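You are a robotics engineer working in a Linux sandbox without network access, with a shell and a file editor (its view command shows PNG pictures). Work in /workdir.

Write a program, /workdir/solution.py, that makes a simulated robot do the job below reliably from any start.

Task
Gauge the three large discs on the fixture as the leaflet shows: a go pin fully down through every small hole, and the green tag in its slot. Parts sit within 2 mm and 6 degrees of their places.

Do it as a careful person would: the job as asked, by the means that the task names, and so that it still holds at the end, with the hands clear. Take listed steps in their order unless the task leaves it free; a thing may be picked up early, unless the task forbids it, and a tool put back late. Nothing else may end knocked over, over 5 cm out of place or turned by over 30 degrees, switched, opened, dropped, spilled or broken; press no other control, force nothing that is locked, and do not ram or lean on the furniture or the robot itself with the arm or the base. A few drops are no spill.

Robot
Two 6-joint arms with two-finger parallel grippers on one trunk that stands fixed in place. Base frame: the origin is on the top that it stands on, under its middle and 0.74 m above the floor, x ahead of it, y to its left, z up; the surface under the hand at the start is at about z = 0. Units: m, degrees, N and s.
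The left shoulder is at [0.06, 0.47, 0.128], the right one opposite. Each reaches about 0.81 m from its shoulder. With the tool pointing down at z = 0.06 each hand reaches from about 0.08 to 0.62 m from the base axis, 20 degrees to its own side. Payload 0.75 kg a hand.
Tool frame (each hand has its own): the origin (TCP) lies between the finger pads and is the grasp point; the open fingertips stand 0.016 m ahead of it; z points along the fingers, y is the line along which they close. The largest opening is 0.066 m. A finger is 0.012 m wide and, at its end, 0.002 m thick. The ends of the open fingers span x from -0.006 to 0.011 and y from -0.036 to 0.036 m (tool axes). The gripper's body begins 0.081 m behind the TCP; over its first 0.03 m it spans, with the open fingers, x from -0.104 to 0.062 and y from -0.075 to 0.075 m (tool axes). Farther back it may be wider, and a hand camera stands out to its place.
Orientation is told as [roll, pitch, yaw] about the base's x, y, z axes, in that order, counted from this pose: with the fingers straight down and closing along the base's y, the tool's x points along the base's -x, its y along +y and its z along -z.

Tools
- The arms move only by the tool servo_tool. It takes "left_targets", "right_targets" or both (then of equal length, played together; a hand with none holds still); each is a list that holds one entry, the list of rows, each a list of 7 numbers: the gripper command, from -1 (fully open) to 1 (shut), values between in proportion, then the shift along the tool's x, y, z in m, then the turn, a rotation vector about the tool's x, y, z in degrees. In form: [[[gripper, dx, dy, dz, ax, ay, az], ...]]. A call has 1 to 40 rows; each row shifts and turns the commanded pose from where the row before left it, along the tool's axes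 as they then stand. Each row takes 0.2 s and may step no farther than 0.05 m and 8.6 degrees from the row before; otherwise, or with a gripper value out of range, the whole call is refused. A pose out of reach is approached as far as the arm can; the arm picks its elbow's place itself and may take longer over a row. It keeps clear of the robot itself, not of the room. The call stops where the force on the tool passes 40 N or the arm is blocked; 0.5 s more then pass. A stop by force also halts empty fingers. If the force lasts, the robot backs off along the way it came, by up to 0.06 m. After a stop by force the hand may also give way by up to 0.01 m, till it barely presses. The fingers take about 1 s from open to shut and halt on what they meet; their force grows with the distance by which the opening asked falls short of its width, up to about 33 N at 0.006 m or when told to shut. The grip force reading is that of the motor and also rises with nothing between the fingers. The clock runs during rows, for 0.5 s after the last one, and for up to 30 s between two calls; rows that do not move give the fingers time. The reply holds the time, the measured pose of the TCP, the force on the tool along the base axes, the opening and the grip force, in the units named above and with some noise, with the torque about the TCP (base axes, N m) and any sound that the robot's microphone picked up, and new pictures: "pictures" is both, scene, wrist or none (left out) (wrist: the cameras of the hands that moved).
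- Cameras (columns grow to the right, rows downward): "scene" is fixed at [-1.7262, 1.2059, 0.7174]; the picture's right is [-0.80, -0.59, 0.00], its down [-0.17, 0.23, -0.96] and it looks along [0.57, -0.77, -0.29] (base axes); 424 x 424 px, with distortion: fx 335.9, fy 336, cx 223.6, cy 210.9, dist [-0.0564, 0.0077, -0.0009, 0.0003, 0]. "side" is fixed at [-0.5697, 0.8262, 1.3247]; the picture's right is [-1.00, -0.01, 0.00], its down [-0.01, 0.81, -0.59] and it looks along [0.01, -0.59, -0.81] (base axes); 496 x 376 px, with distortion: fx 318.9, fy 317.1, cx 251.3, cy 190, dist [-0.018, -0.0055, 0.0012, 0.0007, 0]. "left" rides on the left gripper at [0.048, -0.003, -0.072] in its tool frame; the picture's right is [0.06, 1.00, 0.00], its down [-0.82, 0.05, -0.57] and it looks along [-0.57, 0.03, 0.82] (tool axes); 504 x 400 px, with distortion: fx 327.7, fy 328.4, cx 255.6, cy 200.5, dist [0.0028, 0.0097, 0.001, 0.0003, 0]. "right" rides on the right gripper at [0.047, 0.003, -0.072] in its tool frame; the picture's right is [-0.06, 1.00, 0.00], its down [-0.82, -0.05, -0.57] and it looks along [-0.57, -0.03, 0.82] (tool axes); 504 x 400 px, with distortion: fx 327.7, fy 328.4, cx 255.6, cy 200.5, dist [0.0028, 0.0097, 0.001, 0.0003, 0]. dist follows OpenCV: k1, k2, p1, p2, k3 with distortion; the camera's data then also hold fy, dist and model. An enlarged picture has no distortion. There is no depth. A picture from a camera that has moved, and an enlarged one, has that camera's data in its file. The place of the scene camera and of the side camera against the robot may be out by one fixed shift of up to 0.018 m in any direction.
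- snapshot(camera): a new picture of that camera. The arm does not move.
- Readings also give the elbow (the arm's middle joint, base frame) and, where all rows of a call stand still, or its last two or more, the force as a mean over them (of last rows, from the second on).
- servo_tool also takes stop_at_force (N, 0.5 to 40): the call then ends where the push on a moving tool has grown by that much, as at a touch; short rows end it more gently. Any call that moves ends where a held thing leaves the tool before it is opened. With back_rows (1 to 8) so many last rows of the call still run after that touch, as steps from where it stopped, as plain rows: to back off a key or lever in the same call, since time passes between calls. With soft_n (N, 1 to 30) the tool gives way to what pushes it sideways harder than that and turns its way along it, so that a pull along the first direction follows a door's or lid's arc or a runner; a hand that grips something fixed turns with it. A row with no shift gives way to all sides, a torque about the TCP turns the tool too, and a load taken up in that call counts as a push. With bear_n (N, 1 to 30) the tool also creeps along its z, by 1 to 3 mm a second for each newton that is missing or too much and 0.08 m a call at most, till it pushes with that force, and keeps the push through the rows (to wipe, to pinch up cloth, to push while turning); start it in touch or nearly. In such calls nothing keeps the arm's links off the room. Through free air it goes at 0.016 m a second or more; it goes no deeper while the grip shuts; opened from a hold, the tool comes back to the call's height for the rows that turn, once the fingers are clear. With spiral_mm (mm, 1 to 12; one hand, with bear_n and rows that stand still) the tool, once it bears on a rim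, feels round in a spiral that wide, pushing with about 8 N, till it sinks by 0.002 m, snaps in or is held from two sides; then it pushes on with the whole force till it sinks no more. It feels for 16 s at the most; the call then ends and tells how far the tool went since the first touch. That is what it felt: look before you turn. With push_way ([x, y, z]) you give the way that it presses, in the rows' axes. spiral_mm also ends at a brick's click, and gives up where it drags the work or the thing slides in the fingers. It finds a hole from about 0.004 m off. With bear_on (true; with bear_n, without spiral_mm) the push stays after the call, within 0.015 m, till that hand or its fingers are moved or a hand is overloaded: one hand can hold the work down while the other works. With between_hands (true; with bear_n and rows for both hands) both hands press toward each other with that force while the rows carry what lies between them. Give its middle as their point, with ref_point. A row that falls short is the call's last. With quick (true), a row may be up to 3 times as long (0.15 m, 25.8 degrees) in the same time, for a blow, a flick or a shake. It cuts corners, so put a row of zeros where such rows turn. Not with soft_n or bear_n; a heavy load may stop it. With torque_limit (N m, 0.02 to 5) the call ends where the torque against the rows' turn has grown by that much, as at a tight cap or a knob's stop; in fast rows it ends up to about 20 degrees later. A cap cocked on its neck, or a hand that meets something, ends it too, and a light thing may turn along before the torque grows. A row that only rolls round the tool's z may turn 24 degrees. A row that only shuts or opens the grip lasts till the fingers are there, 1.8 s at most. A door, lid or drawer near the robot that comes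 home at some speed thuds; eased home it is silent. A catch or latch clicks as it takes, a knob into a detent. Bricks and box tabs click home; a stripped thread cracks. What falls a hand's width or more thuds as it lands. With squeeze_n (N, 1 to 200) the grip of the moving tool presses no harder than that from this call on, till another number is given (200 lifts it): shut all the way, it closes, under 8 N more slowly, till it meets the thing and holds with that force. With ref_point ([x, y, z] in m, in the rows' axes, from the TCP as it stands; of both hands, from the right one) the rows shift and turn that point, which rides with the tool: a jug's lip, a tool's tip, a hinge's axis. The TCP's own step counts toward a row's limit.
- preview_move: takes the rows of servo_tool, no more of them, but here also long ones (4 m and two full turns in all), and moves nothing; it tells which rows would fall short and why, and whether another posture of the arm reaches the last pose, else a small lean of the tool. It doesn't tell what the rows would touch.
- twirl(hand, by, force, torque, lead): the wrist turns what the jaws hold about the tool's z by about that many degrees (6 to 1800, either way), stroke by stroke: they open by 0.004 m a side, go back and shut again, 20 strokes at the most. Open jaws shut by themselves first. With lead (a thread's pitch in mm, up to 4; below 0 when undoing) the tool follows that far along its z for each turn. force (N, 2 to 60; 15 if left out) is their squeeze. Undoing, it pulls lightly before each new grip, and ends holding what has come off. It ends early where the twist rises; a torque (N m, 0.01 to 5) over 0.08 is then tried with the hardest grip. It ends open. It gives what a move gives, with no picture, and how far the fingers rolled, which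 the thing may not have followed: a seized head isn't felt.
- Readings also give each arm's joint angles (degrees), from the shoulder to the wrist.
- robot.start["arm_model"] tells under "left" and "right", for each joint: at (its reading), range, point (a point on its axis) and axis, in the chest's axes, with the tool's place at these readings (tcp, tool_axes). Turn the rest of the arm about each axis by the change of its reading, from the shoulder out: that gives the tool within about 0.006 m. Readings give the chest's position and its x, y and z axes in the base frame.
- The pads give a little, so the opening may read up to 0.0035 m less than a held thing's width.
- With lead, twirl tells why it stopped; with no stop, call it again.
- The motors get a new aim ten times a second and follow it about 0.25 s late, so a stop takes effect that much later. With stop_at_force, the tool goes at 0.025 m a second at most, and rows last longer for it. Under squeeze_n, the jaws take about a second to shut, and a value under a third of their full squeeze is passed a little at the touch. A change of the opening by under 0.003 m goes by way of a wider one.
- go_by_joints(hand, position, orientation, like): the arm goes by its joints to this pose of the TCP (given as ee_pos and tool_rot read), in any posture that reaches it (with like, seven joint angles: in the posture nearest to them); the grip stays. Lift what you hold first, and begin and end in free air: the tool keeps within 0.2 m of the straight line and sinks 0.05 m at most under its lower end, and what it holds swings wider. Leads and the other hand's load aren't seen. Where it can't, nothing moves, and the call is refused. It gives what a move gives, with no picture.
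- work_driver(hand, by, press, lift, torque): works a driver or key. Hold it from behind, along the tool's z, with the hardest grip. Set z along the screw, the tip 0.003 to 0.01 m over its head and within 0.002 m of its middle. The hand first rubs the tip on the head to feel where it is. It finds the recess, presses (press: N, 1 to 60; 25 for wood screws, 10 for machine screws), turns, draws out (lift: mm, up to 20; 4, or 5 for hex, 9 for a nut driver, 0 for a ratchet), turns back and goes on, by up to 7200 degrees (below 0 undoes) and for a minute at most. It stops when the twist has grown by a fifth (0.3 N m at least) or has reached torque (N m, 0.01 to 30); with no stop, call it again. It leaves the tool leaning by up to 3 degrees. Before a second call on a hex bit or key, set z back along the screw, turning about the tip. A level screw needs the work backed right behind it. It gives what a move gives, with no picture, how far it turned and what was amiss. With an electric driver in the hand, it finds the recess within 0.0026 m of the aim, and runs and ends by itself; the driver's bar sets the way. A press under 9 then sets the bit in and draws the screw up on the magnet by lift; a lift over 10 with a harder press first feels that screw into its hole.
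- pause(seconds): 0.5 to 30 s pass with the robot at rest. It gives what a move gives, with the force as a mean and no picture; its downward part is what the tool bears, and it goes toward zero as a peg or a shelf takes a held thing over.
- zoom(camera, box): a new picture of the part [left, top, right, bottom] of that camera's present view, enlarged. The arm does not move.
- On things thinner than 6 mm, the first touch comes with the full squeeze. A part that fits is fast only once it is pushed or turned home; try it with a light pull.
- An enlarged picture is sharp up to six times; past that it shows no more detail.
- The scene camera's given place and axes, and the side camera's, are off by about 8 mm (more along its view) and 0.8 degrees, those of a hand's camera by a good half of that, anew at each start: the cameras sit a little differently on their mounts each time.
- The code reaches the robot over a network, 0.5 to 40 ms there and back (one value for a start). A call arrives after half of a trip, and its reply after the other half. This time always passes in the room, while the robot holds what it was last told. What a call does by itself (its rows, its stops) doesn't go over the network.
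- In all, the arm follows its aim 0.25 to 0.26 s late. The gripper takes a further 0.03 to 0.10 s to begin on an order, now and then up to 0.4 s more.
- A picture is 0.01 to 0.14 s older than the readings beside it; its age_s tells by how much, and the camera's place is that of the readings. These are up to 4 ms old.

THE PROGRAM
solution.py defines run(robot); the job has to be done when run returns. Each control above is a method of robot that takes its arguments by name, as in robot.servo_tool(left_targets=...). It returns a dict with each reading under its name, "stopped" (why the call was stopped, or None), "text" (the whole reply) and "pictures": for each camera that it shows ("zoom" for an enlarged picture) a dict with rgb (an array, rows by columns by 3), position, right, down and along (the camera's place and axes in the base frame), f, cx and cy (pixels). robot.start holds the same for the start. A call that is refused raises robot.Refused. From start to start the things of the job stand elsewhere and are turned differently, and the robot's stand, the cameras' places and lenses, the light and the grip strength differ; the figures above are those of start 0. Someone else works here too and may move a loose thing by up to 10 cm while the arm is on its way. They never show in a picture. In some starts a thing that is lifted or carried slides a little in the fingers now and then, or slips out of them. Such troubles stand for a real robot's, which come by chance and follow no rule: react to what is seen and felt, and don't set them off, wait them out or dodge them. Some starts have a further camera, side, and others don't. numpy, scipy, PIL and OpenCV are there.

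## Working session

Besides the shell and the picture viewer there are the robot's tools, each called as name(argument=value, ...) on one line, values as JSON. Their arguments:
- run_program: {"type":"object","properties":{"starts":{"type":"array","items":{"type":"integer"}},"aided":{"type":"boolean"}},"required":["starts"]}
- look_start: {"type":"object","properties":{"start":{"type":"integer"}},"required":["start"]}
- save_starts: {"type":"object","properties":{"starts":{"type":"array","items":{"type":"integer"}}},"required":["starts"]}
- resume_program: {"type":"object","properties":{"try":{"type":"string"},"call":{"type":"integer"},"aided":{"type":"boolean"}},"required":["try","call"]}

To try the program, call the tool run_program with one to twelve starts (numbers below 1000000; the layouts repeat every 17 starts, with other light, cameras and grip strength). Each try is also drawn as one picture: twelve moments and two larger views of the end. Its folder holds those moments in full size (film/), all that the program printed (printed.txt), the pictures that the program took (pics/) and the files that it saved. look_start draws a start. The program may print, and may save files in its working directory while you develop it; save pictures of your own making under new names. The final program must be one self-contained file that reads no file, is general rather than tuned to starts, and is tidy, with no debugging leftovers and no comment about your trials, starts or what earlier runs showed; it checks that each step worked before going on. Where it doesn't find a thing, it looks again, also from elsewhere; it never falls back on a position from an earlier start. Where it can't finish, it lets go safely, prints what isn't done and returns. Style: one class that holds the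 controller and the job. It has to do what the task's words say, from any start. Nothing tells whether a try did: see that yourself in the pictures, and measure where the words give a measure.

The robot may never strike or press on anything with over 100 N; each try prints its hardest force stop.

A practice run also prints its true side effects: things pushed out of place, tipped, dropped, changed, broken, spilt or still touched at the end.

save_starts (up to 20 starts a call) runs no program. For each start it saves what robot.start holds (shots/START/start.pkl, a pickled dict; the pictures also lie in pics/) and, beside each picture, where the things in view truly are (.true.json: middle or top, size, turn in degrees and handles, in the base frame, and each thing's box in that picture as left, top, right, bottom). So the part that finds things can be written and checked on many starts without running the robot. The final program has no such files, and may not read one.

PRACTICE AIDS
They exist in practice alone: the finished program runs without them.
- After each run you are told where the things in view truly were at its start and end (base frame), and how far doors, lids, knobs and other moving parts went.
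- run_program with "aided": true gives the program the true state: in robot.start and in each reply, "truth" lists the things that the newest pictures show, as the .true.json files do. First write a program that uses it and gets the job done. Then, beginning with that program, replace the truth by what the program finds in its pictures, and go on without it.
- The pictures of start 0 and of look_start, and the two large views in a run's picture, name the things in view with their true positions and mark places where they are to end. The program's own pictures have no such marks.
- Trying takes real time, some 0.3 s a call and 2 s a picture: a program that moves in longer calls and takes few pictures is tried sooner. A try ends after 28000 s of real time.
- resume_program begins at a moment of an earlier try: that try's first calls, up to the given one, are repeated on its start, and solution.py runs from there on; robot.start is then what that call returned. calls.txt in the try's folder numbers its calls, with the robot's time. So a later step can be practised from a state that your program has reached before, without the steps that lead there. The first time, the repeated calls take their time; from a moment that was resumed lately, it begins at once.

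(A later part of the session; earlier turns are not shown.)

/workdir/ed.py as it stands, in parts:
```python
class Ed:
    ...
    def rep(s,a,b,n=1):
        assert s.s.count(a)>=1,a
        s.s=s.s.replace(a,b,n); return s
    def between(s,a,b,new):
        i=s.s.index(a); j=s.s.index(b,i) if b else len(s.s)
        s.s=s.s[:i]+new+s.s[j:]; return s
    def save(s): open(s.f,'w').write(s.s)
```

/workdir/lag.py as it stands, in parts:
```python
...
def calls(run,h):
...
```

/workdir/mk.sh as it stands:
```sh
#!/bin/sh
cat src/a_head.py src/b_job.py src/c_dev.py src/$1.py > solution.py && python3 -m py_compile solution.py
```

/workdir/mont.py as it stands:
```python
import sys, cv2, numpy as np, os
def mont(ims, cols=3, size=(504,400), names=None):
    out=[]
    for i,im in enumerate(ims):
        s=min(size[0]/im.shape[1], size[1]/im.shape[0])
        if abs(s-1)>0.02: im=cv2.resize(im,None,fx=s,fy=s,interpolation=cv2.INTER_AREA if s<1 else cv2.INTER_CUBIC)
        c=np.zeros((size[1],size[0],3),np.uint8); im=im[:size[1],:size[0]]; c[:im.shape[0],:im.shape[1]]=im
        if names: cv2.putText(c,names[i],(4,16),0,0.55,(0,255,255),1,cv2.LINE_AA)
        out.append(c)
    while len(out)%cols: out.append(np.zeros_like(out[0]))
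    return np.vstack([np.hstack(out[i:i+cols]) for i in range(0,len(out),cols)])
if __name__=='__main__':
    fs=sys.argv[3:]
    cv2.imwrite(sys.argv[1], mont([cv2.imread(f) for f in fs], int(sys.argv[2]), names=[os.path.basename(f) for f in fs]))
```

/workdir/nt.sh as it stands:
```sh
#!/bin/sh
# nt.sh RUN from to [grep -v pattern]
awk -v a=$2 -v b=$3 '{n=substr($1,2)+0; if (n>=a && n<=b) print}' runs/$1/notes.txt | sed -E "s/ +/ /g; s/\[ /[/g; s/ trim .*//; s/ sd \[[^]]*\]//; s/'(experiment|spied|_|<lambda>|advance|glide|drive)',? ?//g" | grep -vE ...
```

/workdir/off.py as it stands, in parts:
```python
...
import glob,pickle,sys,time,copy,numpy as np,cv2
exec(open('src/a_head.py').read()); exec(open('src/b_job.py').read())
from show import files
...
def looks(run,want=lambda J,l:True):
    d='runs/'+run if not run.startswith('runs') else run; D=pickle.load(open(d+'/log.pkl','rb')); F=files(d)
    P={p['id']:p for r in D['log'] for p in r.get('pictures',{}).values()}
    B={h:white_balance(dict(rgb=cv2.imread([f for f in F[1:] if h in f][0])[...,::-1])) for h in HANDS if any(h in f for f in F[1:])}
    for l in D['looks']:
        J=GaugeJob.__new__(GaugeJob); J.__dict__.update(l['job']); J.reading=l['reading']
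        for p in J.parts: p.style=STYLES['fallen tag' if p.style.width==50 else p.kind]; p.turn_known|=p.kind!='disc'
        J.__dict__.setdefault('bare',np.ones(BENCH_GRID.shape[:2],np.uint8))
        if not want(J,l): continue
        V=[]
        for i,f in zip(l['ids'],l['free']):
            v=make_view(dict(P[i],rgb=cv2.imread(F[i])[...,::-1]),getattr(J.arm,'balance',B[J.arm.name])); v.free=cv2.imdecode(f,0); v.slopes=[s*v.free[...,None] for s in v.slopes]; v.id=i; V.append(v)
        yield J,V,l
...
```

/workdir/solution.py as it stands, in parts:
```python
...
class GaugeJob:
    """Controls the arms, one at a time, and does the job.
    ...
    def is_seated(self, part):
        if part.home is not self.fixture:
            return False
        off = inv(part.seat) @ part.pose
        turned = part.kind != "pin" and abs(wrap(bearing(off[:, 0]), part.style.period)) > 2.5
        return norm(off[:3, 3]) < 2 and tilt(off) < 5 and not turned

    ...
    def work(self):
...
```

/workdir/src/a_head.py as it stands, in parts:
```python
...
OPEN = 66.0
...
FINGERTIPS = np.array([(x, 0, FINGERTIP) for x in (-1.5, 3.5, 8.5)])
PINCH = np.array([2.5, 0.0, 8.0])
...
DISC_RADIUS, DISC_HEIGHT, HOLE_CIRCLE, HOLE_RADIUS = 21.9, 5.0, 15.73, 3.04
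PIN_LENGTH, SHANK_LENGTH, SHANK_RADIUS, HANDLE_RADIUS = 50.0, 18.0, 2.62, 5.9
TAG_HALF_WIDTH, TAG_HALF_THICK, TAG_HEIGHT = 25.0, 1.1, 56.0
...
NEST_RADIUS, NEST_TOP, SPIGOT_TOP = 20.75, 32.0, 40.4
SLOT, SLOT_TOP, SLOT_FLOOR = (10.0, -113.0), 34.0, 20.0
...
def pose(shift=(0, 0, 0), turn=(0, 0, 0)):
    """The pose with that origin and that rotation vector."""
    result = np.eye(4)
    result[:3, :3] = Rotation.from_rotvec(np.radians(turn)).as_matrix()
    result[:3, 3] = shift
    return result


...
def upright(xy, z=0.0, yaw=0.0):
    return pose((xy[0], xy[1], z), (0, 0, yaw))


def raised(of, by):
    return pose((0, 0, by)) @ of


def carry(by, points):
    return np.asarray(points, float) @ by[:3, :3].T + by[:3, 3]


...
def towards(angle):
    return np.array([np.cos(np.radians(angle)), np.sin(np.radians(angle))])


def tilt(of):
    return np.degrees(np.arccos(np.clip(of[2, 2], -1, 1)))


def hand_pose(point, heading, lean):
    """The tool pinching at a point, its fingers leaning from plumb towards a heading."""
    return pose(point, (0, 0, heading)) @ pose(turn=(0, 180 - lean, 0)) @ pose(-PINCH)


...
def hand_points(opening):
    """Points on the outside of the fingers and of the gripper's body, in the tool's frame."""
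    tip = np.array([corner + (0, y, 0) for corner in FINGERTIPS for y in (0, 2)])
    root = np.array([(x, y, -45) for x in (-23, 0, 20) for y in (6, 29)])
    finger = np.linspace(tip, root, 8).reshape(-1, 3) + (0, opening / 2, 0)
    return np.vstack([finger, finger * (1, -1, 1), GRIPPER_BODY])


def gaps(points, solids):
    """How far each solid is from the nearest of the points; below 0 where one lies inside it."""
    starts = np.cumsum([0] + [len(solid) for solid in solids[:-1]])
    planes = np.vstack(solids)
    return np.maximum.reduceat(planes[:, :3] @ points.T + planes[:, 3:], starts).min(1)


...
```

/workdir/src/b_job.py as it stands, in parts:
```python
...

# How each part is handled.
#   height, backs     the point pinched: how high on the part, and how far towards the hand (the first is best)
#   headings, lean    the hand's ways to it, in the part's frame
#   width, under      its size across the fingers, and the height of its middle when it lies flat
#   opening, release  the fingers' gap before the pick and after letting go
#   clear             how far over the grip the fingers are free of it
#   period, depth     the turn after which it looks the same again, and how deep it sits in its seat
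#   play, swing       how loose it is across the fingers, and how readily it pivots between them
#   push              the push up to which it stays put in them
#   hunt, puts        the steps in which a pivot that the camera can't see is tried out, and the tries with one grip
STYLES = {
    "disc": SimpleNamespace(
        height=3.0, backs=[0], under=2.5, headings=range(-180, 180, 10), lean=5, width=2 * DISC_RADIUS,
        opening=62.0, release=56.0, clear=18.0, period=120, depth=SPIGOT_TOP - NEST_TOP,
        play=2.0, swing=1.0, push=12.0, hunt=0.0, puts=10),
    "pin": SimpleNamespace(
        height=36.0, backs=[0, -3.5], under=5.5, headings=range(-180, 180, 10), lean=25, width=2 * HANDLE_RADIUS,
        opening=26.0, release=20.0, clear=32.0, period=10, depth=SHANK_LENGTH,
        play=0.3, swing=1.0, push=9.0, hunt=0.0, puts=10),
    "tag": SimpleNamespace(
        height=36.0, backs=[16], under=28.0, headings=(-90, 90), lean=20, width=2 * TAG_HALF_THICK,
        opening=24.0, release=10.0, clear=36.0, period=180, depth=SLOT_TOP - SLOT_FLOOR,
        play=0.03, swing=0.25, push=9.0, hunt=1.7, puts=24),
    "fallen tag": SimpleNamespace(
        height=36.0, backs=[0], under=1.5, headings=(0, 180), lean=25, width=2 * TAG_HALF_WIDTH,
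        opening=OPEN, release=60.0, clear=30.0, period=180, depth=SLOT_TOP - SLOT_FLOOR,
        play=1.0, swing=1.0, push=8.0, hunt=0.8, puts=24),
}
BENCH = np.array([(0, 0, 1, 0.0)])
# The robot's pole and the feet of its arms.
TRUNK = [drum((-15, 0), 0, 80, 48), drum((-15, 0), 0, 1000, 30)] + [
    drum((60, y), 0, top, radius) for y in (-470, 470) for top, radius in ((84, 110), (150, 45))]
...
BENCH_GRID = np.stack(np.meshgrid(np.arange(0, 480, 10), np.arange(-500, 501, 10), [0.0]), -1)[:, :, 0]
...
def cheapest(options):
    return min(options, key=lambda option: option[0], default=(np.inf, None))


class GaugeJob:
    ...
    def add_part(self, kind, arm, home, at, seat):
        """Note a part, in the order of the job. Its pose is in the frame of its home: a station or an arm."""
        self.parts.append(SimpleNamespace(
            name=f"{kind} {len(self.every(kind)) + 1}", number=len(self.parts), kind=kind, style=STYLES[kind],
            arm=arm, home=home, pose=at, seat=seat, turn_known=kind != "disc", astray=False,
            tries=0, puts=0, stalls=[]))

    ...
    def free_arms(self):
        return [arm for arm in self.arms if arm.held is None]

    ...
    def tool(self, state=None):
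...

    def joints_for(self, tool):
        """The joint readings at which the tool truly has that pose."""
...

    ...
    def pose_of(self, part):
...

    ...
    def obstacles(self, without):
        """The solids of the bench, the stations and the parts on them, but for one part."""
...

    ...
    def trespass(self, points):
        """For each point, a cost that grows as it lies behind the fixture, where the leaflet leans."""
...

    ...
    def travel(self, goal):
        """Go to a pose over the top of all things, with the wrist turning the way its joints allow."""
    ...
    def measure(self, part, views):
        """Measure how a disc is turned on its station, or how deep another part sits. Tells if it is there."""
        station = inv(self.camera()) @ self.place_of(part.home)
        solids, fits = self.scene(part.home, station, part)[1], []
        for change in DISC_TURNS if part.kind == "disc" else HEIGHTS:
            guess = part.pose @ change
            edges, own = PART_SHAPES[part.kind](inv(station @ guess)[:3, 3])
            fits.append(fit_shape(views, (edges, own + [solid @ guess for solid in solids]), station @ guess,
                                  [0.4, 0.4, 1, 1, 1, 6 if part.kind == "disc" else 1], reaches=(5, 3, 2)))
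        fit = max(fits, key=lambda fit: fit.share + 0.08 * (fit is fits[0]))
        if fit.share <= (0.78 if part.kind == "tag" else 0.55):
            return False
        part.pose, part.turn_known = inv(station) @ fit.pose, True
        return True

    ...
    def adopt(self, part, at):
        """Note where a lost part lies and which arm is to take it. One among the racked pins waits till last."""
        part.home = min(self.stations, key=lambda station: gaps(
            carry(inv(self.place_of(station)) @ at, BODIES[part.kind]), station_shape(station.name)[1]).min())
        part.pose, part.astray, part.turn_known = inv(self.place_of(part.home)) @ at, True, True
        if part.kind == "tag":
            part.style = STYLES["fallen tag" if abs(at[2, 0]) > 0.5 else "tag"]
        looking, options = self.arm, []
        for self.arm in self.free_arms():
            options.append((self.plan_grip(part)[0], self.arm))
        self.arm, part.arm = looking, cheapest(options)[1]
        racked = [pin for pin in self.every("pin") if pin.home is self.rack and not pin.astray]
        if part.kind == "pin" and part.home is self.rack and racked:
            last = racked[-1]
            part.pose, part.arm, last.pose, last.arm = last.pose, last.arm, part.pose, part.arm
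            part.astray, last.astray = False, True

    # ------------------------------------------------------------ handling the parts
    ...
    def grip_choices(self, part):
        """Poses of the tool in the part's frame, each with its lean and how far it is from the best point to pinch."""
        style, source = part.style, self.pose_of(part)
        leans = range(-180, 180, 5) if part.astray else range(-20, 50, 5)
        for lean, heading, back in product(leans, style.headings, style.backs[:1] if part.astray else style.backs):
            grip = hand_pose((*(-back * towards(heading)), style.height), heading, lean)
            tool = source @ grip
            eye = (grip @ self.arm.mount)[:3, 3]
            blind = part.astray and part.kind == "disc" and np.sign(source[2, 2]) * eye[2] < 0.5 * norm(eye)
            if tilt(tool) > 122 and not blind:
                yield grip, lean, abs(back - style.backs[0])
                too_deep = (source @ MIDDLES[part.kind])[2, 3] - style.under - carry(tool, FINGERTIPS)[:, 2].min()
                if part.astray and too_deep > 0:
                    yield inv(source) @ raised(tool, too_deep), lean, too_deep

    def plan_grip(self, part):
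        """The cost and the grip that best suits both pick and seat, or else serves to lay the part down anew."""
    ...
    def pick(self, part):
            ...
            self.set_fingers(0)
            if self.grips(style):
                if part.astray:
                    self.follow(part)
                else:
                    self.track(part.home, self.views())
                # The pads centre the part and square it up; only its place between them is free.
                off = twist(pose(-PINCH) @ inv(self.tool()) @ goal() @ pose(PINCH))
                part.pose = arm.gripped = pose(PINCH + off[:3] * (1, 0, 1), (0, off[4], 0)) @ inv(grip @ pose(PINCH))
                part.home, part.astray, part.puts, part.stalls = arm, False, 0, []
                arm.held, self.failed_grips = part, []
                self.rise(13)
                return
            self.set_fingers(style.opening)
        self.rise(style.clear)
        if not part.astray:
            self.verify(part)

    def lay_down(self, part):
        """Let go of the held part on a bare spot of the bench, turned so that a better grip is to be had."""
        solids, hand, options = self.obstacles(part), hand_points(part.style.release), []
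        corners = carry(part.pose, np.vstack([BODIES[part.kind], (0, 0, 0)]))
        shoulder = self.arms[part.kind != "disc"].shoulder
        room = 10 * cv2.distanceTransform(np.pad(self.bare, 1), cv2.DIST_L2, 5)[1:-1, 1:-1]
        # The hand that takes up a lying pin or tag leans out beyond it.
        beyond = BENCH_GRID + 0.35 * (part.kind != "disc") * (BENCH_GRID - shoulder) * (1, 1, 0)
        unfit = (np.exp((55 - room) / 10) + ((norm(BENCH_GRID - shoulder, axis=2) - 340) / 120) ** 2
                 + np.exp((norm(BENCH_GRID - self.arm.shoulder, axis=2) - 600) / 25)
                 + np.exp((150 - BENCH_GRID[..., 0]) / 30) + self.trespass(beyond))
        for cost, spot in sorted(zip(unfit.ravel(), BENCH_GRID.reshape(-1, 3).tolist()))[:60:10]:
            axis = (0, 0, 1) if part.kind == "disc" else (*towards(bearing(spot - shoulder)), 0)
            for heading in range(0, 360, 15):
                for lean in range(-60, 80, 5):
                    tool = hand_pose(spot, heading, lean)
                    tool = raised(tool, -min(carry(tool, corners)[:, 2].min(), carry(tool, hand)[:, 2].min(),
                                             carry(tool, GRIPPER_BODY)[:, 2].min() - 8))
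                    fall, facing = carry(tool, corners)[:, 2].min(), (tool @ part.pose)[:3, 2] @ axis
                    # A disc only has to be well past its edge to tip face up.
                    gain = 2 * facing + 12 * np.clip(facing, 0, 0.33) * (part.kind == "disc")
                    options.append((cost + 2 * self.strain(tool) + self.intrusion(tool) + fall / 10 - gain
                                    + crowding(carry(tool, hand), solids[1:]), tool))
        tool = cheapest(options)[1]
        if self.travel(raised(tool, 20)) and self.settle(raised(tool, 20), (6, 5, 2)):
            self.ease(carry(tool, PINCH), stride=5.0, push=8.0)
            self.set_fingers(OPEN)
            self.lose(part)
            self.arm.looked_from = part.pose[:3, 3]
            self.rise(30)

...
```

```bash
cd /workdir && cp src/a_head.py src/a_head_v11.py && cp src/b_job.py src/b_job_v11.py && cat ed.py && grep -n "style.height\|\.height" src/*.py | grep -v _v | head; cat src/e14.py
python - <<'E'
from ed import Ed
e=Ed('src/b_job.py')
e.rep('''#   height, backs     the point pinched: how high on the part, and how far towards the hand (the first is best)
#   headings, lean    the hand's ways to it, in the part's frame
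''','''#   hold, backs       the point pinched: a frame on the part, and how far from it towards the hand (the first is best)
#   headings, lean    the hand's ways to it, in that frame
''')
e.rep('''        height=3.0, backs=[0], under=2.5, headings=range(-180, 180, 10), lean=5, width=2 * DISC_RADIUS,
        opening=62.0, release=56.0, clear=18.0, period=120, depth=SPIGOT_TOP - NEST_TOP,
        play=2.0, swing=1.0, push=12.0, hunt=0.0, puts=10),
''','''        hold=pose((0, 0, 3)), backs=[0], headings=range(-180, 180, 10), lean=5,
        width=2 * DISC_RADIUS, under=2.5, opening=62.0, release=56.0, clear=18.0,
        period=120, depth=SPIGOT_TOP - NEST_TOP, play=2.0, swing=1.0, push=12.0, hunt=0.0, puts=10),
''')
e.rep('''        height=36.0, backs=[0, -3.5], under=5.5, headings=range(-180, 180, 10), lean=25, width=2 * HANDLE_RADIUS,
        opening=26.0, release=20.0, clear=32.0, period=10, depth=SHANK_LENGTH,
        play=0.3, swing=1.0, push=9.0, hunt=0.0, puts=10),
''','''        hold=pose((0, 0, 36)), backs=[0, -3.5], headings=range(-180, 180, 10), lean=25,
        width=2 * HANDLE_RADIUS, under=5.5, opening=26.0, release=20.0, clear=32.0,
        period=10, depth=SHANK_LENGTH, play=0.3, swing=1.0, push=9.0, hunt=0.0, puts=10),
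    "pin by its ends": SimpleNamespace(
        hold=pose((0, 0, 25), (90, 0, 0)) @ pose(turn=(0, 90, 0)), backs=[3], headings=(0, 180), lean=0,
        width=PIN_LENGTH, under=5.5, opening=OPEN, release=60.0, clear=32.0,
        period=360, depth=SHANK_LENGTH, play=1.0, swing=1.0, push=9.0, hunt=0.0, puts=0),
''')
e.rep('''        height=36.0, backs=[16], under=28.0, headings=(-90, 90), lean=20, width=2 * TAG_HALF_THICK,
        opening=24.0, release=10.0, clear=36.0, period=180, depth=SLOT_TOP - SLOT_FLOOR,
        play=0.03, swing=0.25, push=9.0, hunt=1.7, puts=24),
''','''        hold=pose((0, 0, 36)), backs=[16], headings=(-90, 90), lean=20,
        width=2 * TAG_HALF_THICK, under=28.0, opening=24.0, release=10.0, clear=36.0,
        period=180, depth=SLOT_TOP - SLOT_FLOOR, play=0.03, swing=0.25, push=9.0, hunt=1.7, puts=24),
''')
e.rep('''        height=36.0, backs=[0], under=1.5, headings=(0, 180), lean=25, width=2 * TAG_HALF_WIDTH,
        opening=OPEN, release=60.0, clear=30.0, period=180, depth=SLOT_TOP - SLOT_FLOOR,
        play=1.0, swing=1.0, push=8.0, hunt=0.8, puts=24),
''','''        hold=pose((0, 0, 36)), backs=[0], headings=(0, 180), lean=25,
        width=2 * TAG_HALF_WIDTH, under=1.5, opening=OPEN, release=60.0, clear=30.0,
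        period=180, depth=SLOT_TOP - SLOT_FLOOR, play=1.0, swing=1.0, push=8.0, hunt=0.8, puts=24),
''')
e.rep('''grip = hand_pose((*(-back * towards(heading)), style.height), heading, lean)''','''grip = style.hold @ hand_pose((*(-back * towards(heading)), 0), heading, lean)''')
e.rep('''        """Note where a lost part lies and which arm is to take it. One among the racked pins waits till last."""''',
'''        """Note where a lost part lies, and which arm is to take it and how. One among the racked pins goes last."""''')
e.rep('''        if part.kind == "tag":
            part.style = STYLES["fallen tag" if abs(at[2, 0]) > 0.5 else "tag"]
        looking, options = self.arm, []
        for self.arm in self.free_arms():
            options.append((self.plan_grip(part)[0], self.arm))
        self.arm, part.arm = looking, cheapest(options)[1]
''','''        names = {"disc": ["disc"], "pin": ["pin", "pin by its ends"],
                 "tag": ["fallen tag" if abs(at[2, 0]) > 0.5 else "tag"]}[part.kind]
        looking, options = self.arm, []
        for self.arm, part.style in product(self.free_arms(), map(STYLES.get, names)):
            options.append((self.plan_grip(part)[0], (self.arm, part.style)))
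        self.arm, (part.arm, part.style) = looking, cheapest(options)[1]
''')
e.rep('''            part.astray, last.astray = False, True
''','''            part.astray, part.style, last.astray, last.style = False, last.style, True, part.style
''')
e.rep('''tries=0, puts=0, stalls=[]))''','''tries=0, puts=0, stalls=[], laid_at=[]))''')
e.rep('''                 + np.exp((150 - BENCH_GRID[..., 0]) / 30) + self.trespass(beyond))
''','''                 + np.exp((150 - BENCH_GRID[..., 0]) / 30) + self.trespass(beyond)
                 + sum(4 * np.exp(-norm(BENCH_GRID - spot, axis=2) / 60) for spot in part.laid_at))
''')
e.rep('''        """Let go of the held part on a bare spot of the bench, turned so that a better grip is to be had."""''','''        """Let go of the held part on a new, bare spot of the bench, turned so that a better grip is to be had."""''')
e.rep('''        tool = cheapest(options)[1]
        if self.travel(raised(tool, 20))''','''        tool = cheapest(options)[1]
        part.laid_at.append(tool[:3, 3])
        if self.travel(raised(tool, 20))''')
e.rep('''(0.78 if part.kind == "tag" else 0.55)''','''(0.75 if part.kind == "tag" else 0.55)''')
e.save()
E
cat > t45.py <<'E'
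from off import *
import sys
for run,i,k in (('043_start2006',48,2),('043_start2008',44,2),('043_start2008',51,2),('043_start2004',100,7)):
  for J,V,l in looks(run,lambda J,l:l['ids'][-1]==i):
    part=J.parts[k]; J.failed_grips=[]; at=J.pose_of(part); print(run,part.name,part.astray,at[:3,0])
    for J.arm,n in product(J.arms,('pin','pin by its ends')):
        part.style=STYLES[n]; t=time.time(); c,g=J.plan_grip(part); tool=J.pose_of(part)@g
        print('  ',J.arm.name,n,round(c,1),'tilt',round(tilt(tool)),'gaps',np.sort(gaps(carry(tool,hand_points(part.style.opening)),J.obstacles(part)))[:3],J.joints_for(tool).round(),'tips',carry(g,FINGERTIPS)[[0,2],:2].ravel(),round(time.time()-t,1))
E
sed -i "s/p.style=STYLES\['fallen tag' if p.style.width==50 else p.kind\]/p.style=STYLES[{'tag':'fallen tag','pin':'pin by its ends'}[p.kind] if p.style.width==50 else p.kind]; p.__dict__.setdefault('laid_at',[])/" off.py; OMP_NUM_THREADS=1 python t45.py
```

```text
class Ed:
    def __init__(s,f): s.f='/workdir/'+f; s.s=open(s.f).read()
    def rep(s,a,b,n=1):
        assert s.s.count(a)>=1,a
        s.s=s.s.replace(a,b,n); return s
    def between(s,a,b,new):
        i=s.s.index(a); j=s.s.index(b,i) if b else len(s.s)
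        s.s=s.s[:i]+new+s.s[j:]; return s
    def save(s): open(s.f,'w').write(s.s)
src/b_job.py:596:            grip = hand_pose((*(-back * towards(heading)), style.height), heading, lean)


def experiment(self):
    self.get_ready()
    for p in self.parts[:4]:
        p.home, p.pose, p.turn_known = self.fixture, p.seat, True
    part = self.parts[4]
    start = self.pose_of(part)[:3, 3]
    self.lose(part)
    part.pose = pose(0.5 * (start + carry(self.place_of(self.fixture), part.seat[:3, 3])))
    self.arm.looked_from = start
    GaugeJob.get_ready = lambda self: None
    GaugeJob.unseated = lambda self: [p for p in self.parts[:5] if not self.is_seated(p)]
    self.work()
    print("tries", part.tries)
043_start2006 pin 2 True [-0. -0. -1.]
   left pin 35.1 tilt 129 gaps [-7.71 -5.92  4.44] [ 93.  56.  52. -48.  83. -13.] tips [5.5  5.69 1.11 2.  ] 1.3
   left pin by its ends 13.0 tilt 165 gaps [0.42 1.05 1.68] [78. 39. 69. -7. 58. 42.] tips [ 2.85  8.94  5.44 -0.72] 0.2
   right pin 21.5 tilt 132 gaps [-6.1  -4.48  1.62] [ 91.  14. 129. -81.  43. -77.] tips [ 5.49  2.9  -1.15  0.48] 1.3
   right pin by its ends 13.5 tilt 170 gaps [0.42 1.4  2.67] [ 65.  19. 104.  11.  56. 103.] tips [ 5.44  5.55  3.71 -4.3 ] 0.1
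043_start2008 pin 2 True [-0.    0.05 -1.  ]
   left pin 17.7 tilt 158 gaps [-4.9  -2.63  6.1 ] [ 67.  35.  83.   9.  43. -24.] tips [ 1.47 -0.    5.69 -0.  ] 1.4
   left pin by its ends 16.7 tilt 145 gaps [-4.26  4.98 36.84] [ 83.  51.  58. -39.  76. -82.] tips [ 5.08  1.69 -0.65 -6.51] 0.1
   right pin 16.0 tilt 146 gaps [-5.23 -4.44 12.16] [ 73.  50.  59. -17.  98. -12.] tips [ 5.54 -1.54 -0.11 -0.54] 1.3
   right pin by its ends 16.6 tilt 130 gaps [-4.26 -0.21 32.69] [ 84.  28. 110. -66.  54. 133.] tips [ -2.57 -11.7    5.09  -5.27] 0.1
043_start2008 pin 2 True [-0.01  0.15 -0.99]
   left pin 10.3 tilt 154 gaps [-4.2  -0.42  8.32] [ 67.  33.  88.  12.  36. 153.] tips [ 5.71 -0.   -0.03 -0.  ] 1.4
   left pin by its ends 21.4 tilt 144 gaps [-5.64  4.6  36.21] [ 83.  57.  47. -38.  86. -87.] tips [ 4.27  1.68 -1.46 -6.51] 0.1
   right pin 8.4 tilt 154 gaps [-4.2  -0.42  8.32] [ 70.  46.  62.  -9.  94. -20.] tips [ 5.71 -0.   -0.03 -0.  ] 1.4
   right pin by its ends 20.8 tilt 144 gaps [-5.64  4.6  36.21] [ 79.  21. 113. -52.  39. -59.] tips [ 4.27  1.68 -1.46 -6.51] 0.1
043_start2004 pin 6 True [ 0.02  0.36 -0.93]
   left pin 15.3 tilt 156 gaps [-5.44 -1.6   9.24] [ 75.  46.  64.   9.  46. 155.] tips [ 5.9  -0.01 -1.17 -0.01] 1.7
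   left pin by its ends 423.6 tilt 158 gaps [-14.28  -7.27   0.87] [  79.   73.   12.   -2.  115. -106.] tips [ 2.27  7.66  3.14 -2.3 ] 0.2
   right pin 12.0 tilt 156 gaps [-5.44 -1.6   9.24] [ 70.  29.  94.  -9.  82. -14.] tips [ 5.9  -0.01 -1.17 -0.01] 1.6
   right pin by its ends 322.9 tilt 140 gaps [-14.28  -4.82   5.96] [  45.   21.  117.   42.   65. -166.] tips [-2.42 10.84  3.32  2.65] 0.2
```

```bash
cd /workdir && python show.py 043_start2004 3 1 97 98 102 && cp my/a.png my/a1.png && python show.py 043_start2008 3 1 41 42 46 && python - <<'E'
import cv2,numpy as np
cv2.imwrite('my/a1.png',np.vstack([cv2.imread('my/a1.png'),cv2.imread('my/a.png')]))
E
W=300 ./nt.sh 043_start2004 384 402
```

```text
[384 p98] see right fixture 418 0.91 innov [-0.1 0.5 -1.9 0.4 0.7 0.6] at [260.4 -5.6 1. ]
[384 p98] see right rack 161 0.91 innov [-0.6 -2.2 0.1 -1. -0. -0.5] at [157.6 -234.9 -90.7]
[384 p98] stray 513 0.67 [207.2 -133.4 3.9] tilt 69 way 87
[384 p98] PLAN left pin cost 15.32 lean 45.0 heading 85.99 q [75. 46. 64. 10. 49. 156.] strain 0.17 gap -5.44
[384 p98] PLAN right pin cost 12.01 lean 45.0 heading 86.94 q [70. 29. 94. -7. 80. -14.] strain 0.0 gap -5.44
[384 p98] ===== pin 6 from fixture t 566.9
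[384 p98] PLAN right pin cost 12.01 lean 45.0 heading 86.94 q [70. 29. 94. -7. 80. -14.] strain 0.0 gap -5.44
[387 p100] see right fixture 296 0.95 innov [-0.2 -0.4 0. -0.1 0.5 0.2] at [260.3 -5.5 1. ]
[387 p100] see right rack 71 0.93 innov [0.7 0.2 -0.5 -0.2 -0.7 -0.1] at [157.8 -234.9 -90.7]
[387 p100] stray 1 0.66 [207. -133.8 4.1] tilt 70 way 87 moved [-0.3 0.1 -0.4 0.1 1.5 -0. ]
[389 p100] settle True 1 from [-3.3 -0.2 3.4] to [-1.8 0.2 3.2] [-0.1 0.6 0.4]
[391 p102] see right fixture 117 0.98 innov [0.8 -0.2 -1.1 -0.9 0.3 -0.2] at [260.3 -5.6 1. ]
[391 p102] see right rack 50 0.96 innov [0.5 2.8 -0.5 -0.1 -0.9 -0. ] at [158.1 -235.1 -90.6]
[391 p102] stray 1 0.67 [206.9 -133.7 6.1] tilt 60 way 87 moved [-1.9 0.2 0.8 0. -10.3 0. ]
[392 p102] settle True 1 from [-1.4 0.2 1.5] to [0.2 -0.8 0.2] [-0. -0. -0.1]
[397 p102] ease (0.1 -0.7 34.1 F2) (0.2 -0.9 30.6 F4) (0.3 -0.2 26.4 F4) (0.1 -0.8 22.0 F5) (0.2 0.1 19.5 F10) (0.2 0.1 19.5 F13)
[402 p102] ease (-0.0 0.0 -32.1 F13) (-1.3 -0.5 -29.6 F-6) (-0.8 0.8 -21.8 F-6) (-0.9 -0.2 -13.2 F-6) (-0.5 0.6 -5.8 F-6) (-0.3 0.9 1.1 F-5)
[402 p102] ===== pin 6 from None t 596.7
[402 p102] SEARCH pin 6
```

View /workdir/my/a1.png

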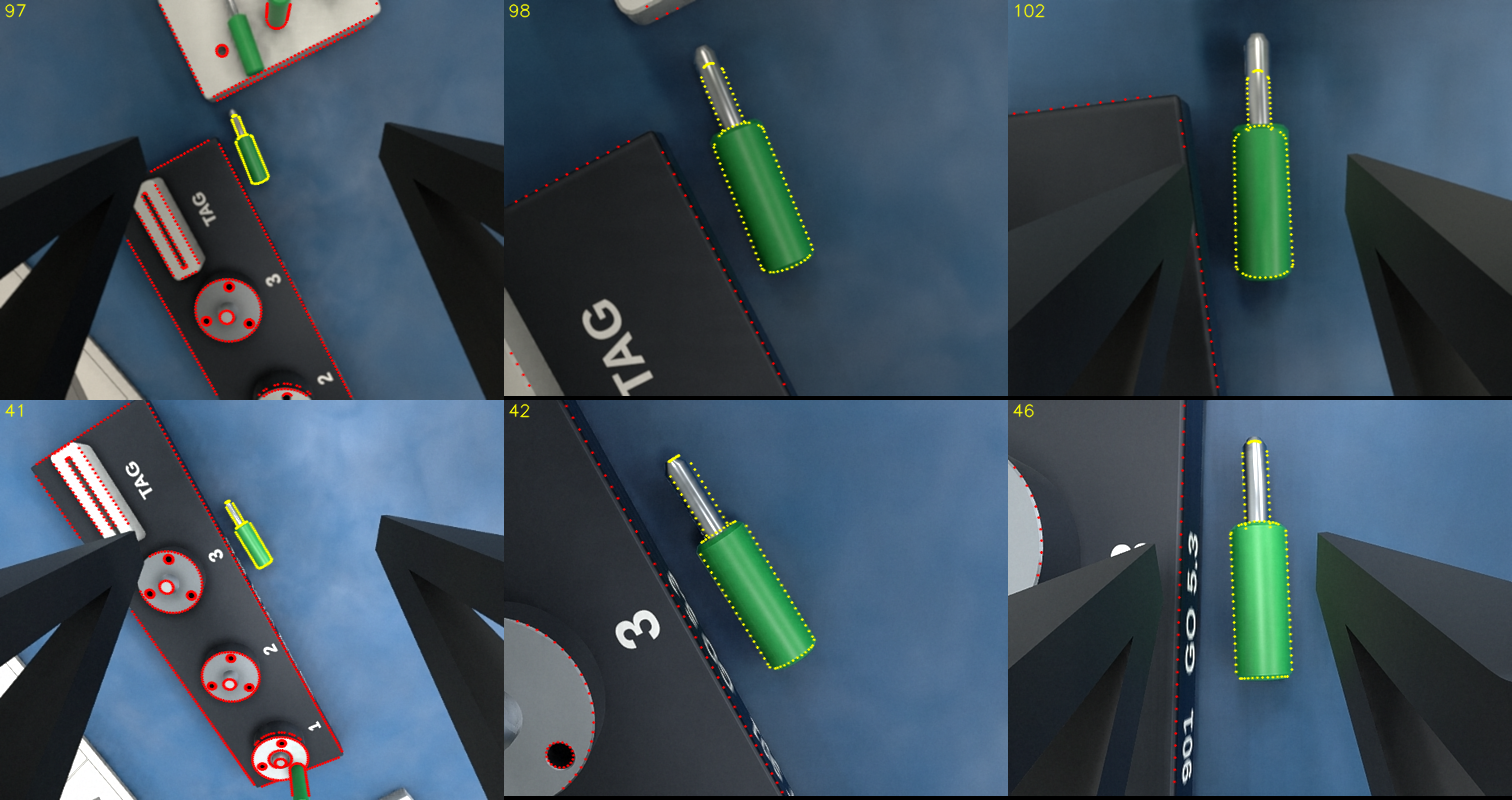

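```bash
cd /workdir && python - <<'E'
from ed import Ed
e=Ed('src/b_job.py')
e.between('# How each part is handled.','BENCH = np.array','''# How each part is handled.
#   hold, shifts      the point pinched: a frame on the part, and steps from it along and across the hand's heading
#   headings, lean    the hand's ways to it, in that frame
#   width, under      its size across the fingers, and the height of its middle when it lies flat
#   opening, release  the fingers' gap before the pick and after letting go
#   clear             how far over the grip the fingers are free of it
#   period, depth     the turn after which it looks the same again, and how deep it sits in its seat
#   play, swing       how loose it is across the fingers, and how readily it pivots between them
#   push              the push up to which it stays put in them
#   hunt, puts        the steps in which a pivot that the camera can't see is tried out, and the tries with one grip
DISC = SimpleNamespace(
    hold=pose((0, 0, 3)), shifts=[(0, 0)], headings=range(-180, 180, 10), lean=5,
    width=2 * DISC_RADIUS, under=2.5, opening=62.0, release=56.0, clear=18.0,
    period=120, depth=SPIGOT_TOP - NEST_TOP, play=2.0, swing=1.0, push=12.0, hunt=0.0, puts=10)
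PIN = SimpleNamespace(
    hold=pose((0, 0, 36)), shifts=[(0, 0), (3.5, 0)], headings=range(-180, 180, 10), lean=25,
    width=2 * HANDLE_RADIUS, under=5.5, opening=26.0, release=20.0, clear=32.0,
    period=10, depth=SHANK_LENGTH, play=0.3, swing=1.0, push=9.0, hunt=0.0, puts=10)
TAG = SimpleNamespace(
    hold=pose((0, 0, 36)), shifts=[(-16, 0)], headings=(-90, 90), lean=20,
    width=2 * TAG_HALF_THICK, under=28.0, opening=24.0, release=10.0, clear=36.0,
    period=180, depth=SLOT_TOP - SLOT_FLOOR, play=0.03, swing=0.25, push=9.0, hunt=1.7, puts=24)
FALLEN_PIN = SimpleNamespace(**dict(vars(PIN), shifts=[(0, 0), (0, -7), (0, 7)]))
PIN_BY_ITS_ENDS = SimpleNamespace(**dict(
    vars(PIN), hold=pose((0, 0, PIN_LENGTH / 2), (90, 0, 0)) @ pose(turn=(0, 90, 0)), shifts=[(0, 0), (-3, 0), (3, 0)],
    headings=(0, 180), width=PIN_LENGTH, opening=OPEN, release=60.0, period=360, puts=0))
TAG_BY_ITS_EDGES = SimpleNamespace(**dict(
    vars(TAG), shifts=[(0, 0)], headings=(0, 180), lean=25, width=2 * TAG_HALF_WIDTH, under=1.5,
    opening=OPEN, release=60.0, clear=30.0, play=1.0, swing=1.0, push=8.0, hunt=0.8))
STYLES = {"disc": DISC, "pin": PIN, "tag": TAG}
''')
e.rep('''        for lean, heading, back in product(leans, style.headings, style.backs[:1] if part.astray else style.backs):
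            grip = style.hold @ hand_pose((*(-back * towards(heading)), 0), heading, lean)
''','''        for lean, heading, shift in product(leans, style.headings, np.array(style.shifts)):
            grip = style.hold @ upright((0, 0), 0, heading) @ hand_pose((*shift, 0), 0, lean)
''')
e.rep('''            tool = source @ grip
            eye =''','''            tool, off = source @ grip, norm(shift - style.shifts[0])
            eye =''')
e.rep('''yield grip, lean, abs(back - style.backs[0])''','''yield grip, lean, off''')
e.rep('''lean, too_deep
''','''lean, off + too_deep
''')
e.rep('''        names = {"disc": ["disc"], "pin": ["pin", "pin by its ends"],
                 "tag": ["fallen tag" if abs(at[2, 0]) > 0.5 else "tag"]}[part.kind]
''','''        styles = {"disc": [DISC], "pin": [FALLEN_PIN, PIN_BY_ITS_ENDS],
                  "tag": [TAG_BY_ITS_EDGES if abs(at[2, 0]) > 0.5 else TAG]}[part.kind]
''')
e.rep('map(STYLES.get, names)','styles')
e.rep('''                part.pose = arm.gripped = pose(PINCH + off[:3] * (1, 0, 1), (0, off[4], 0)) @ inv(grip @ pose(PINCH))
''','''                part.pose = arm.gripped = pose(PINCH + off[:3], (0, off[4], 0)) @ inv(grip @ pose(PINCH))
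                part.pose[1, 3] -= (part.pose @ style.hold)[1, 3]
''')
e.save()
E
sed -i "s/p.style=STYLES\[{'tag':'fallen tag','pin':'pin by its ends'}\[p.kind\] if p.style.width==50 else p.kind\]/p.style={'tag':TAG_BY_ITS_EDGES,'pin':PIN_BY_ITS_ENDS}[p.kind] if p.style.width==50 else STYLES[p.kind]/" off.py; sed -i "s/('pin','pin by its ends')/('FALLEN_PIN','PIN_BY_ITS_ENDS')/; s/STYLES\[n\]/globals()[n]/" t45.py; grep -nE "^(DISC|PIN|TAG)\b" src/a_head.py; OMP_NUM_THREADS=1 python t45.py; awk 'length>120' src/b_job.py
```

```text
043_start2006 pin 2 True [-0. -0. -1.]
   left FALLEN_PIN 14.4 tilt 165 gaps [-3.27  0.65  5.11] [ 72.  42.  64.  17.  66. -63.] tips [ 2.9  -7.    5.49 -7.  ] 3.5
   left PIN_BY_ITS_ENDS 13.2 tilt 160 gaps [-0.35  0.42  3.46] [ 79.  36.  75. -12.  51.  47.] tips [ 2.02  6.5   5.44 -2.9 ] 0.4
   right FALLEN_PIN 13.5 tilt 141 gaps [-4.48 -3.1   7.83] [ 89.  15. 122. -60.  44. -98.] tips [ 5.5  -3.55  0.11 -5.51] 3.7
   right PIN_BY_ITS_ENDS 13.1 tilt 160 gaps [0.42 0.83 3.67] [ 61.  18. 107.  24.  54. -89.] tips [ 2.02 -3.49  5.44  5.9 ] 0.4
043_start2008 pin 2 True [-0.    0.05 -1.  ]
   left FALLEN_PIN 9.9 tilt 148 gaps [-2.63 -2.15  9.7 ] [ 67.  31.  95.  23.  27. 142.] tips [ 5.53  7.   -0.2   7.  ] 3.6
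   left PIN_BY_ITS_ENDS 16.3 tilt 130 gaps [-4.26  2.78 35.11] [ 86.  53.  60. -54.  78. 108.] tips [-2.57 -8.7   5.09 -2.27] 0.6
   right FALLEN_PIN 8.2 tilt 148 gaps [-2.63 -2.15  9.7 ] [ 71.  51.  55. -10. 102. -19.] tips [ 5.53  7.   -0.2   7.  ] 3.7
   right PIN_BY_ITS_ENDS 15.9 tilt 130 gaps [-4.26  2.78 35.11] [ 85.  28. 110. -66.  54. 133.] tips [-2.57 -8.7   5.09 -2.27] 0.4
043_start2008 pin 2 True [-0.01  0.15 -0.99]
   left FALLEN_PIN 6.4 tilt 149 gaps [-0.42 -0.11 10.78] [ 67.  31.  94.  19.  29. 146.] tips [ 5.58  7.   -0.84  7.  ] 3.4
   left PIN_BY_ITS_ENDS 20.8 tilt 129 gaps [-5.64  2.4  34.51] [ 86.  58.  51. -53.  85. 100.] tips [-3.36 -8.71  4.3  -2.28] 0.4
   right FALLEN_PIN 4.6 tilt 149 gaps [-0.42 -0.11 10.78] [ 71.  50.  57. -10. 100. -20.] tips [ 5.58  7.   -0.84  7.  ] 3.4
   right PIN_BY_ITS_ENDS 20.0 tilt 129 gaps [-5.64  2.4  34.51] [ 84.  25. 115. -71.  50. 141.] tips [-3.36 -8.71  4.3  -2.28] 0.4
043_start2004 pin 6 True [ 0.02  0.36 -0.93]
   left FALLEN_PIN 10.7 tilt 151 gaps [-3.26 -1.6   9.13] [ 75.  43.  71.  13.  37. 151.] tips [ 5.59  6.99 -2.07  6.99] 3.9
   left PIN_BY_ITS_ENDS 419.2 tilt 159 gaps [-14.28  -6.66   0.58] [ 80.  73.  12.  -6. 114.  73.] tips [ 3.04 -1.02  3.04  8.98] 0.4
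   right FALLEN_PIN 7.2 tilt 166 gaps [-2.7  -1.6  18.94] [ 70.  23. 103.  -7.  70. -15.] tips [6.44 6.99 0.7  6.99] 4.0
   right PIN_BY_ITS_ENDS 323.0 tilt 140 gaps [-14.28  -4.82   4.78] [  45.   21.  116.   42.   66. -166.] tips [-2.41  7.84  3.33 -0.35] 0.4
```

```bash
cd /workdir && cat > mkres2.py <<'E'
"""mkres2.py RUN:CALL:UPTO ...: solution.py that goes on from any of these calls"""
import sys, pickle, base64, subprocess
S={}
for a in sys.argv[1:]:
    run,n,upto=a.split(':'); n=int(n)
    D=pickle.load(open(f'runs/{run}/log.pkl','rb'))
    look=[l for l in D['looks'] if l['call']>n][0]; J=look['job']; print('state of call',look['call'],D['log'][n]['time'], open(f'runs/{run}/calls.txt').read().splitlines()[n-1:n+1])
    for x in J['arms']: x.aim=D['log'][n]['aims'][x.name]
    prev=[l for l in D['looks'] if l['call']<=n][-1]['job']
    for x,y in zip(J['arms'],prev['arms']): x.looked_from=y.looked_from
    S[D['log'][n]['time']]=(J,int(upto))
subprocess.run(['./mk.sh','e0'],check=True)
open('solution.py','a').write(f'''

import base64
def experiment(self):
    S = pickle.loads(base64.b64decode({base64.b64encode(pickle.dumps(S))!r}))
    t = min(S, key=lambda t: abs(t - self.reading["time"])); print(t, self.reading["time"])
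    self.__dict__.update(S[t][0])
    for p in self.parts:
        p.style, p.laid_at = STYLES[p.kind], []
    GaugeJob.get_ready = lambda self: None
    GaugeJob.unseated = lambda self: [p for p in self.parts[:S[t][1]] if not self.is_seated(p)]
    self.work()
    print("tries", [p.tries for p in self.parts])
''')
E
python mkres2.py 043_start2006:139:3 043_start2008:141:3 043_start2004:379:12 043_start2000:827:13 043_start2002:695:13; python -m py_compile solution.py
```

```text
state of call 141 218.8 ['139 218.8 s servo_tool', '140 222.0 s servo_tool']
state of call 143 225.2 ['141 225.2 s servo_tool', '142 228.4 s servo_tool']
state of call 381 556.6 ['379 556.6 s servo_tool', '380 558.8 s servo_tool']
state of call 829 1245.5 ['827 1245.5 s servo_tool', '828 1248.7 s servo_tool']
state of call 697 995.0 ['695 995.0 s servo_tool', '696 998.2 s servo_tool']
```

resume_program(try="043_start2006", call=139, aided=true)

```text
start 2006: the program ran to its end; ended at 323 s after 64 calls; force stops 0; side effects: none; picture: runs/044_start2006/film.png
truly, at the start (base frame, m): gauged tag middle [0.199, 0.208, 0.041], turned -102.0 degrees; large flange disc middle [0.142, 0.3, 0.027], turned -50.0 degrees; go pin middle [0.218, -0.299, 0.03], turned -124.0 degrees; go pin middle [0.197, -0.328, 0.03], turned -124.0 degrees; go pin middle [0.177, -0.358, 0.03], turned -124.0 degrees; large flange disc middle [0.125, 0.221, 0.027], turned 13.0 degrees; go pin middle [0.247, -0.319, 0.03], turned -124.0 degrees; go pin middle [0.227, -0.349, 0.03], turned -124.0 degrees; go pin middle [0.207, -0.378, 0.03], turned -124.0 degrees; large flange disc middle [0.215, 0.284, 0.027], turned -94.0 degrees; go pin middle [0.277, -0.339, 0.03], turned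 -124.0 degrees; go pin middle [0.257, -0.369, 0.03], turned -124.0 degrees; go pin middle [0.236, -0.399, 0.03], turned -124.0 degrees; thumb nut middle [0.278, 0.555, 0.008], turned -90.0 degrees; gearbox cover middle [0.183, 0.585, 0.008], turned -86.0 degrees; leaflet middle [0.463, -0.185, 0.133], turned -92.0 degrees
truly, at the end (base frame, m): gauged tag middle [0.199, 0.208, 0.041], turned -102.0 degrees; large flange disc middle [0.142, 0.3, 0.027], turned -50.0 degrees; go pin middle [0.218, -0.298, 0.03], turned -125.0 degrees; go pin middle [0.197, -0.328, 0.03], turned -125.0 degrees; go pin middle [0.2, 0.064, 0.044], turned -71.0 degrees; large flange disc middle [0.125, 0.221, 0.027], turned 13.0 degrees; go pin middle [0.248, -0.319, 0.03], turned -125.0 degrees; go pin middle [0.227, -0.348, 0.03], turned -125.0 degrees; go pin middle [0.224, 0.05, 0.044], turned 112.0 degrees; large flange disc middle [0.208, 0.05, 0.035], turned -121.0 degrees; go pin middle [0.277, -0.339, 0.03], turned -125.0 degrees; go pin middle [0.257, -0.369, 0.03], turned -125.0 degrees; go pin middle [0.236, -0.398, 0.03], turned -125.0 degrees; pin rack middle [0.227, -0.348, 0.009], turned -125.0 degrees; disc stand middle [0.168, 0.253, 0.016], turned -102.0 degrees; thumb nut middle [0.278, 0.555, 0.008], turned -90.0 degrees
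218.8 218.8
Done: three discs, nine pins and the tag are seated.
tries [6, 2, 6, 0, 0, 0, 0, 0, 0, 0, 0, 0, 0]
calls 64 pictures 14 time 322.9
```

resume_program(try="043_start2008", call=141, aided=true)

```text
start 2008: the program ran to its end; ended at 332 s after 69 calls; force stops 0; side effects: none; picture: runs/045_start2008/film.png
truly, at the start (base frame, m): gauged tag middle [0.338, 0.274, 0.041], turned -80.0 degrees; large flange disc middle [0.25, 0.338, 0.027], turned -28.0 degrees; large flange disc middle [0.265, 0.259, 0.027], turned 35.0 degrees; large flange disc middle [0.324, 0.351, 0.027], turned -72.0 degrees; pin rack middle [0.206, -0.269, 0.009], turned -98.0 degrees; gauge fixture middle [0.308, -0.01, 0.02], turned -90.0 degrees; leaflet middle [0.564, 0.083, 0.133], turned -92.0 degrees; disc stand middle [0.292, 0.305, 0.016], turned -80.0 degrees
truly, at the end (base frame, m): gauged tag middle [0.338, 0.274, 0.041], turned -80.0 degrees; large flange disc middle [0.25, 0.338, 0.027], turned -28.0 degrees; go pin middle [0.176, -0.228, 0.03], turned -98.0 degrees; go pin middle [0.171, -0.264, 0.03], turned -98.0 degrees; go pin middle [0.3, 0.114, 0.044], turned -22.0 degrees; large flange disc middle [0.265, 0.259, 0.027], turned 35.0 degrees; go pin middle [0.207, -0.269, 0.03], turned -98.0 degrees; go pin middle [0.324, 0.1, 0.044], turned 114.0 degrees; large flange disc middle [0.308, 0.1, 0.035], turned -121.0 degrees; go pin middle [0.247, -0.238, 0.03], turned -98.0 degrees; go pin middle [0.242, -0.274, 0.03], turned -98.0 degrees; go pin middle [0.238, -0.311, 0.03], turned -96.0 degrees; disc stand middle [0.292, 0.305, 0.016], turned -80.0 degrees; pin rack middle [0.207, -0.269, 0.009], turned -98.0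 degrees; gearbox cover middle [0.283, 0.635, 0.008], turned -86.0 degrees; thumb nut middle [0.378, 0.605, 0.008], turned -90.0 degrees
225.2 225.2
Done: three discs, nine pins and the tag are seated.
tries [6, 2, 6, 0, 0, 0, 0, 0, 0, 0, 0, 0, 0]
calls 69 pictures 14 time 331.6
```

resume_program(try="043_start2004", call=379, aided=true)

```text
start 2004: the program ran to its end; ended at 958 s after 274 calls; force stops 0; side effects: none; picture: runs/046_start2004/film.png
truly, at the start (base frame, m): gauged tag middle [0.232, 0.272, 0.041], turned -86.0 degrees; large flange disc middle [0.151, 0.345, 0.027], turned -34.0 degrees; large flange disc middle [0.157, 0.265, 0.027], turned 29.0 degrees; large flange disc middle [0.226, 0.35, 0.027], turned -78.0 degrees; leaflet middle [0.461, -0.048, 0.133], turned -80.0 degrees; gauge fixture middle [0.258, -0.01, 0.02], turned -90.0 degrees; disc stand middle [0.189, 0.307, 0.016], turned -86.0 degrees; pin rack middle [0.152, -0.237, 0.009], turned -92.0 degrees
truly, at the end (base frame, m): gauged tag middle [0.231, 0.273, 0.041], turned -86.0 degrees; large flange disc middle [0.258, 0.02, 0.035], turned 0.0 degrees; go pin middle [0.25, -0.046, 0.044], turned -67.0 degrees; large flange disc middle [0.258, -0.06, 0.035], turned 0.0 degrees; go pin middle [0.25, 0.006, 0.044], turned -49.0 degrees; go pin middle [0.274, 0.02, 0.044], turned -11.0 degrees; go pin middle [0.25, -0.074, 0.044], turned -5.0 degrees; large flange disc middle [0.258, 0.1, 0.035], turned -120.0 degrees; go pin middle [0.274, -0.06, 0.044], turned -125.0 degrees; disc stand middle [0.189, 0.308, 0.016], turned -86.0 degrees; pin rack middle [0.153, -0.239, 0.009], turned -91.0 degrees; gearbox cover middle [0.233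, 0.635, 0.008], turned -86.0 degrees; ring gear middle [0.228, 0.78, 0.009], turned -84.0 degrees; ring gear middle [0.328, 0.78, 0.009], turned -98.0 degrees; gauge fixture middle [0.258, -0.01, 0.02], turned -90.0 degrees
556.6 556.6
Done: three discs, nine pins and the tag are seated.
tries [6, 2, 5, 2, 6, 2, 2, 9, 3, 2, 2, 2, 0]
calls 274 pictures 60 time 957.6
```

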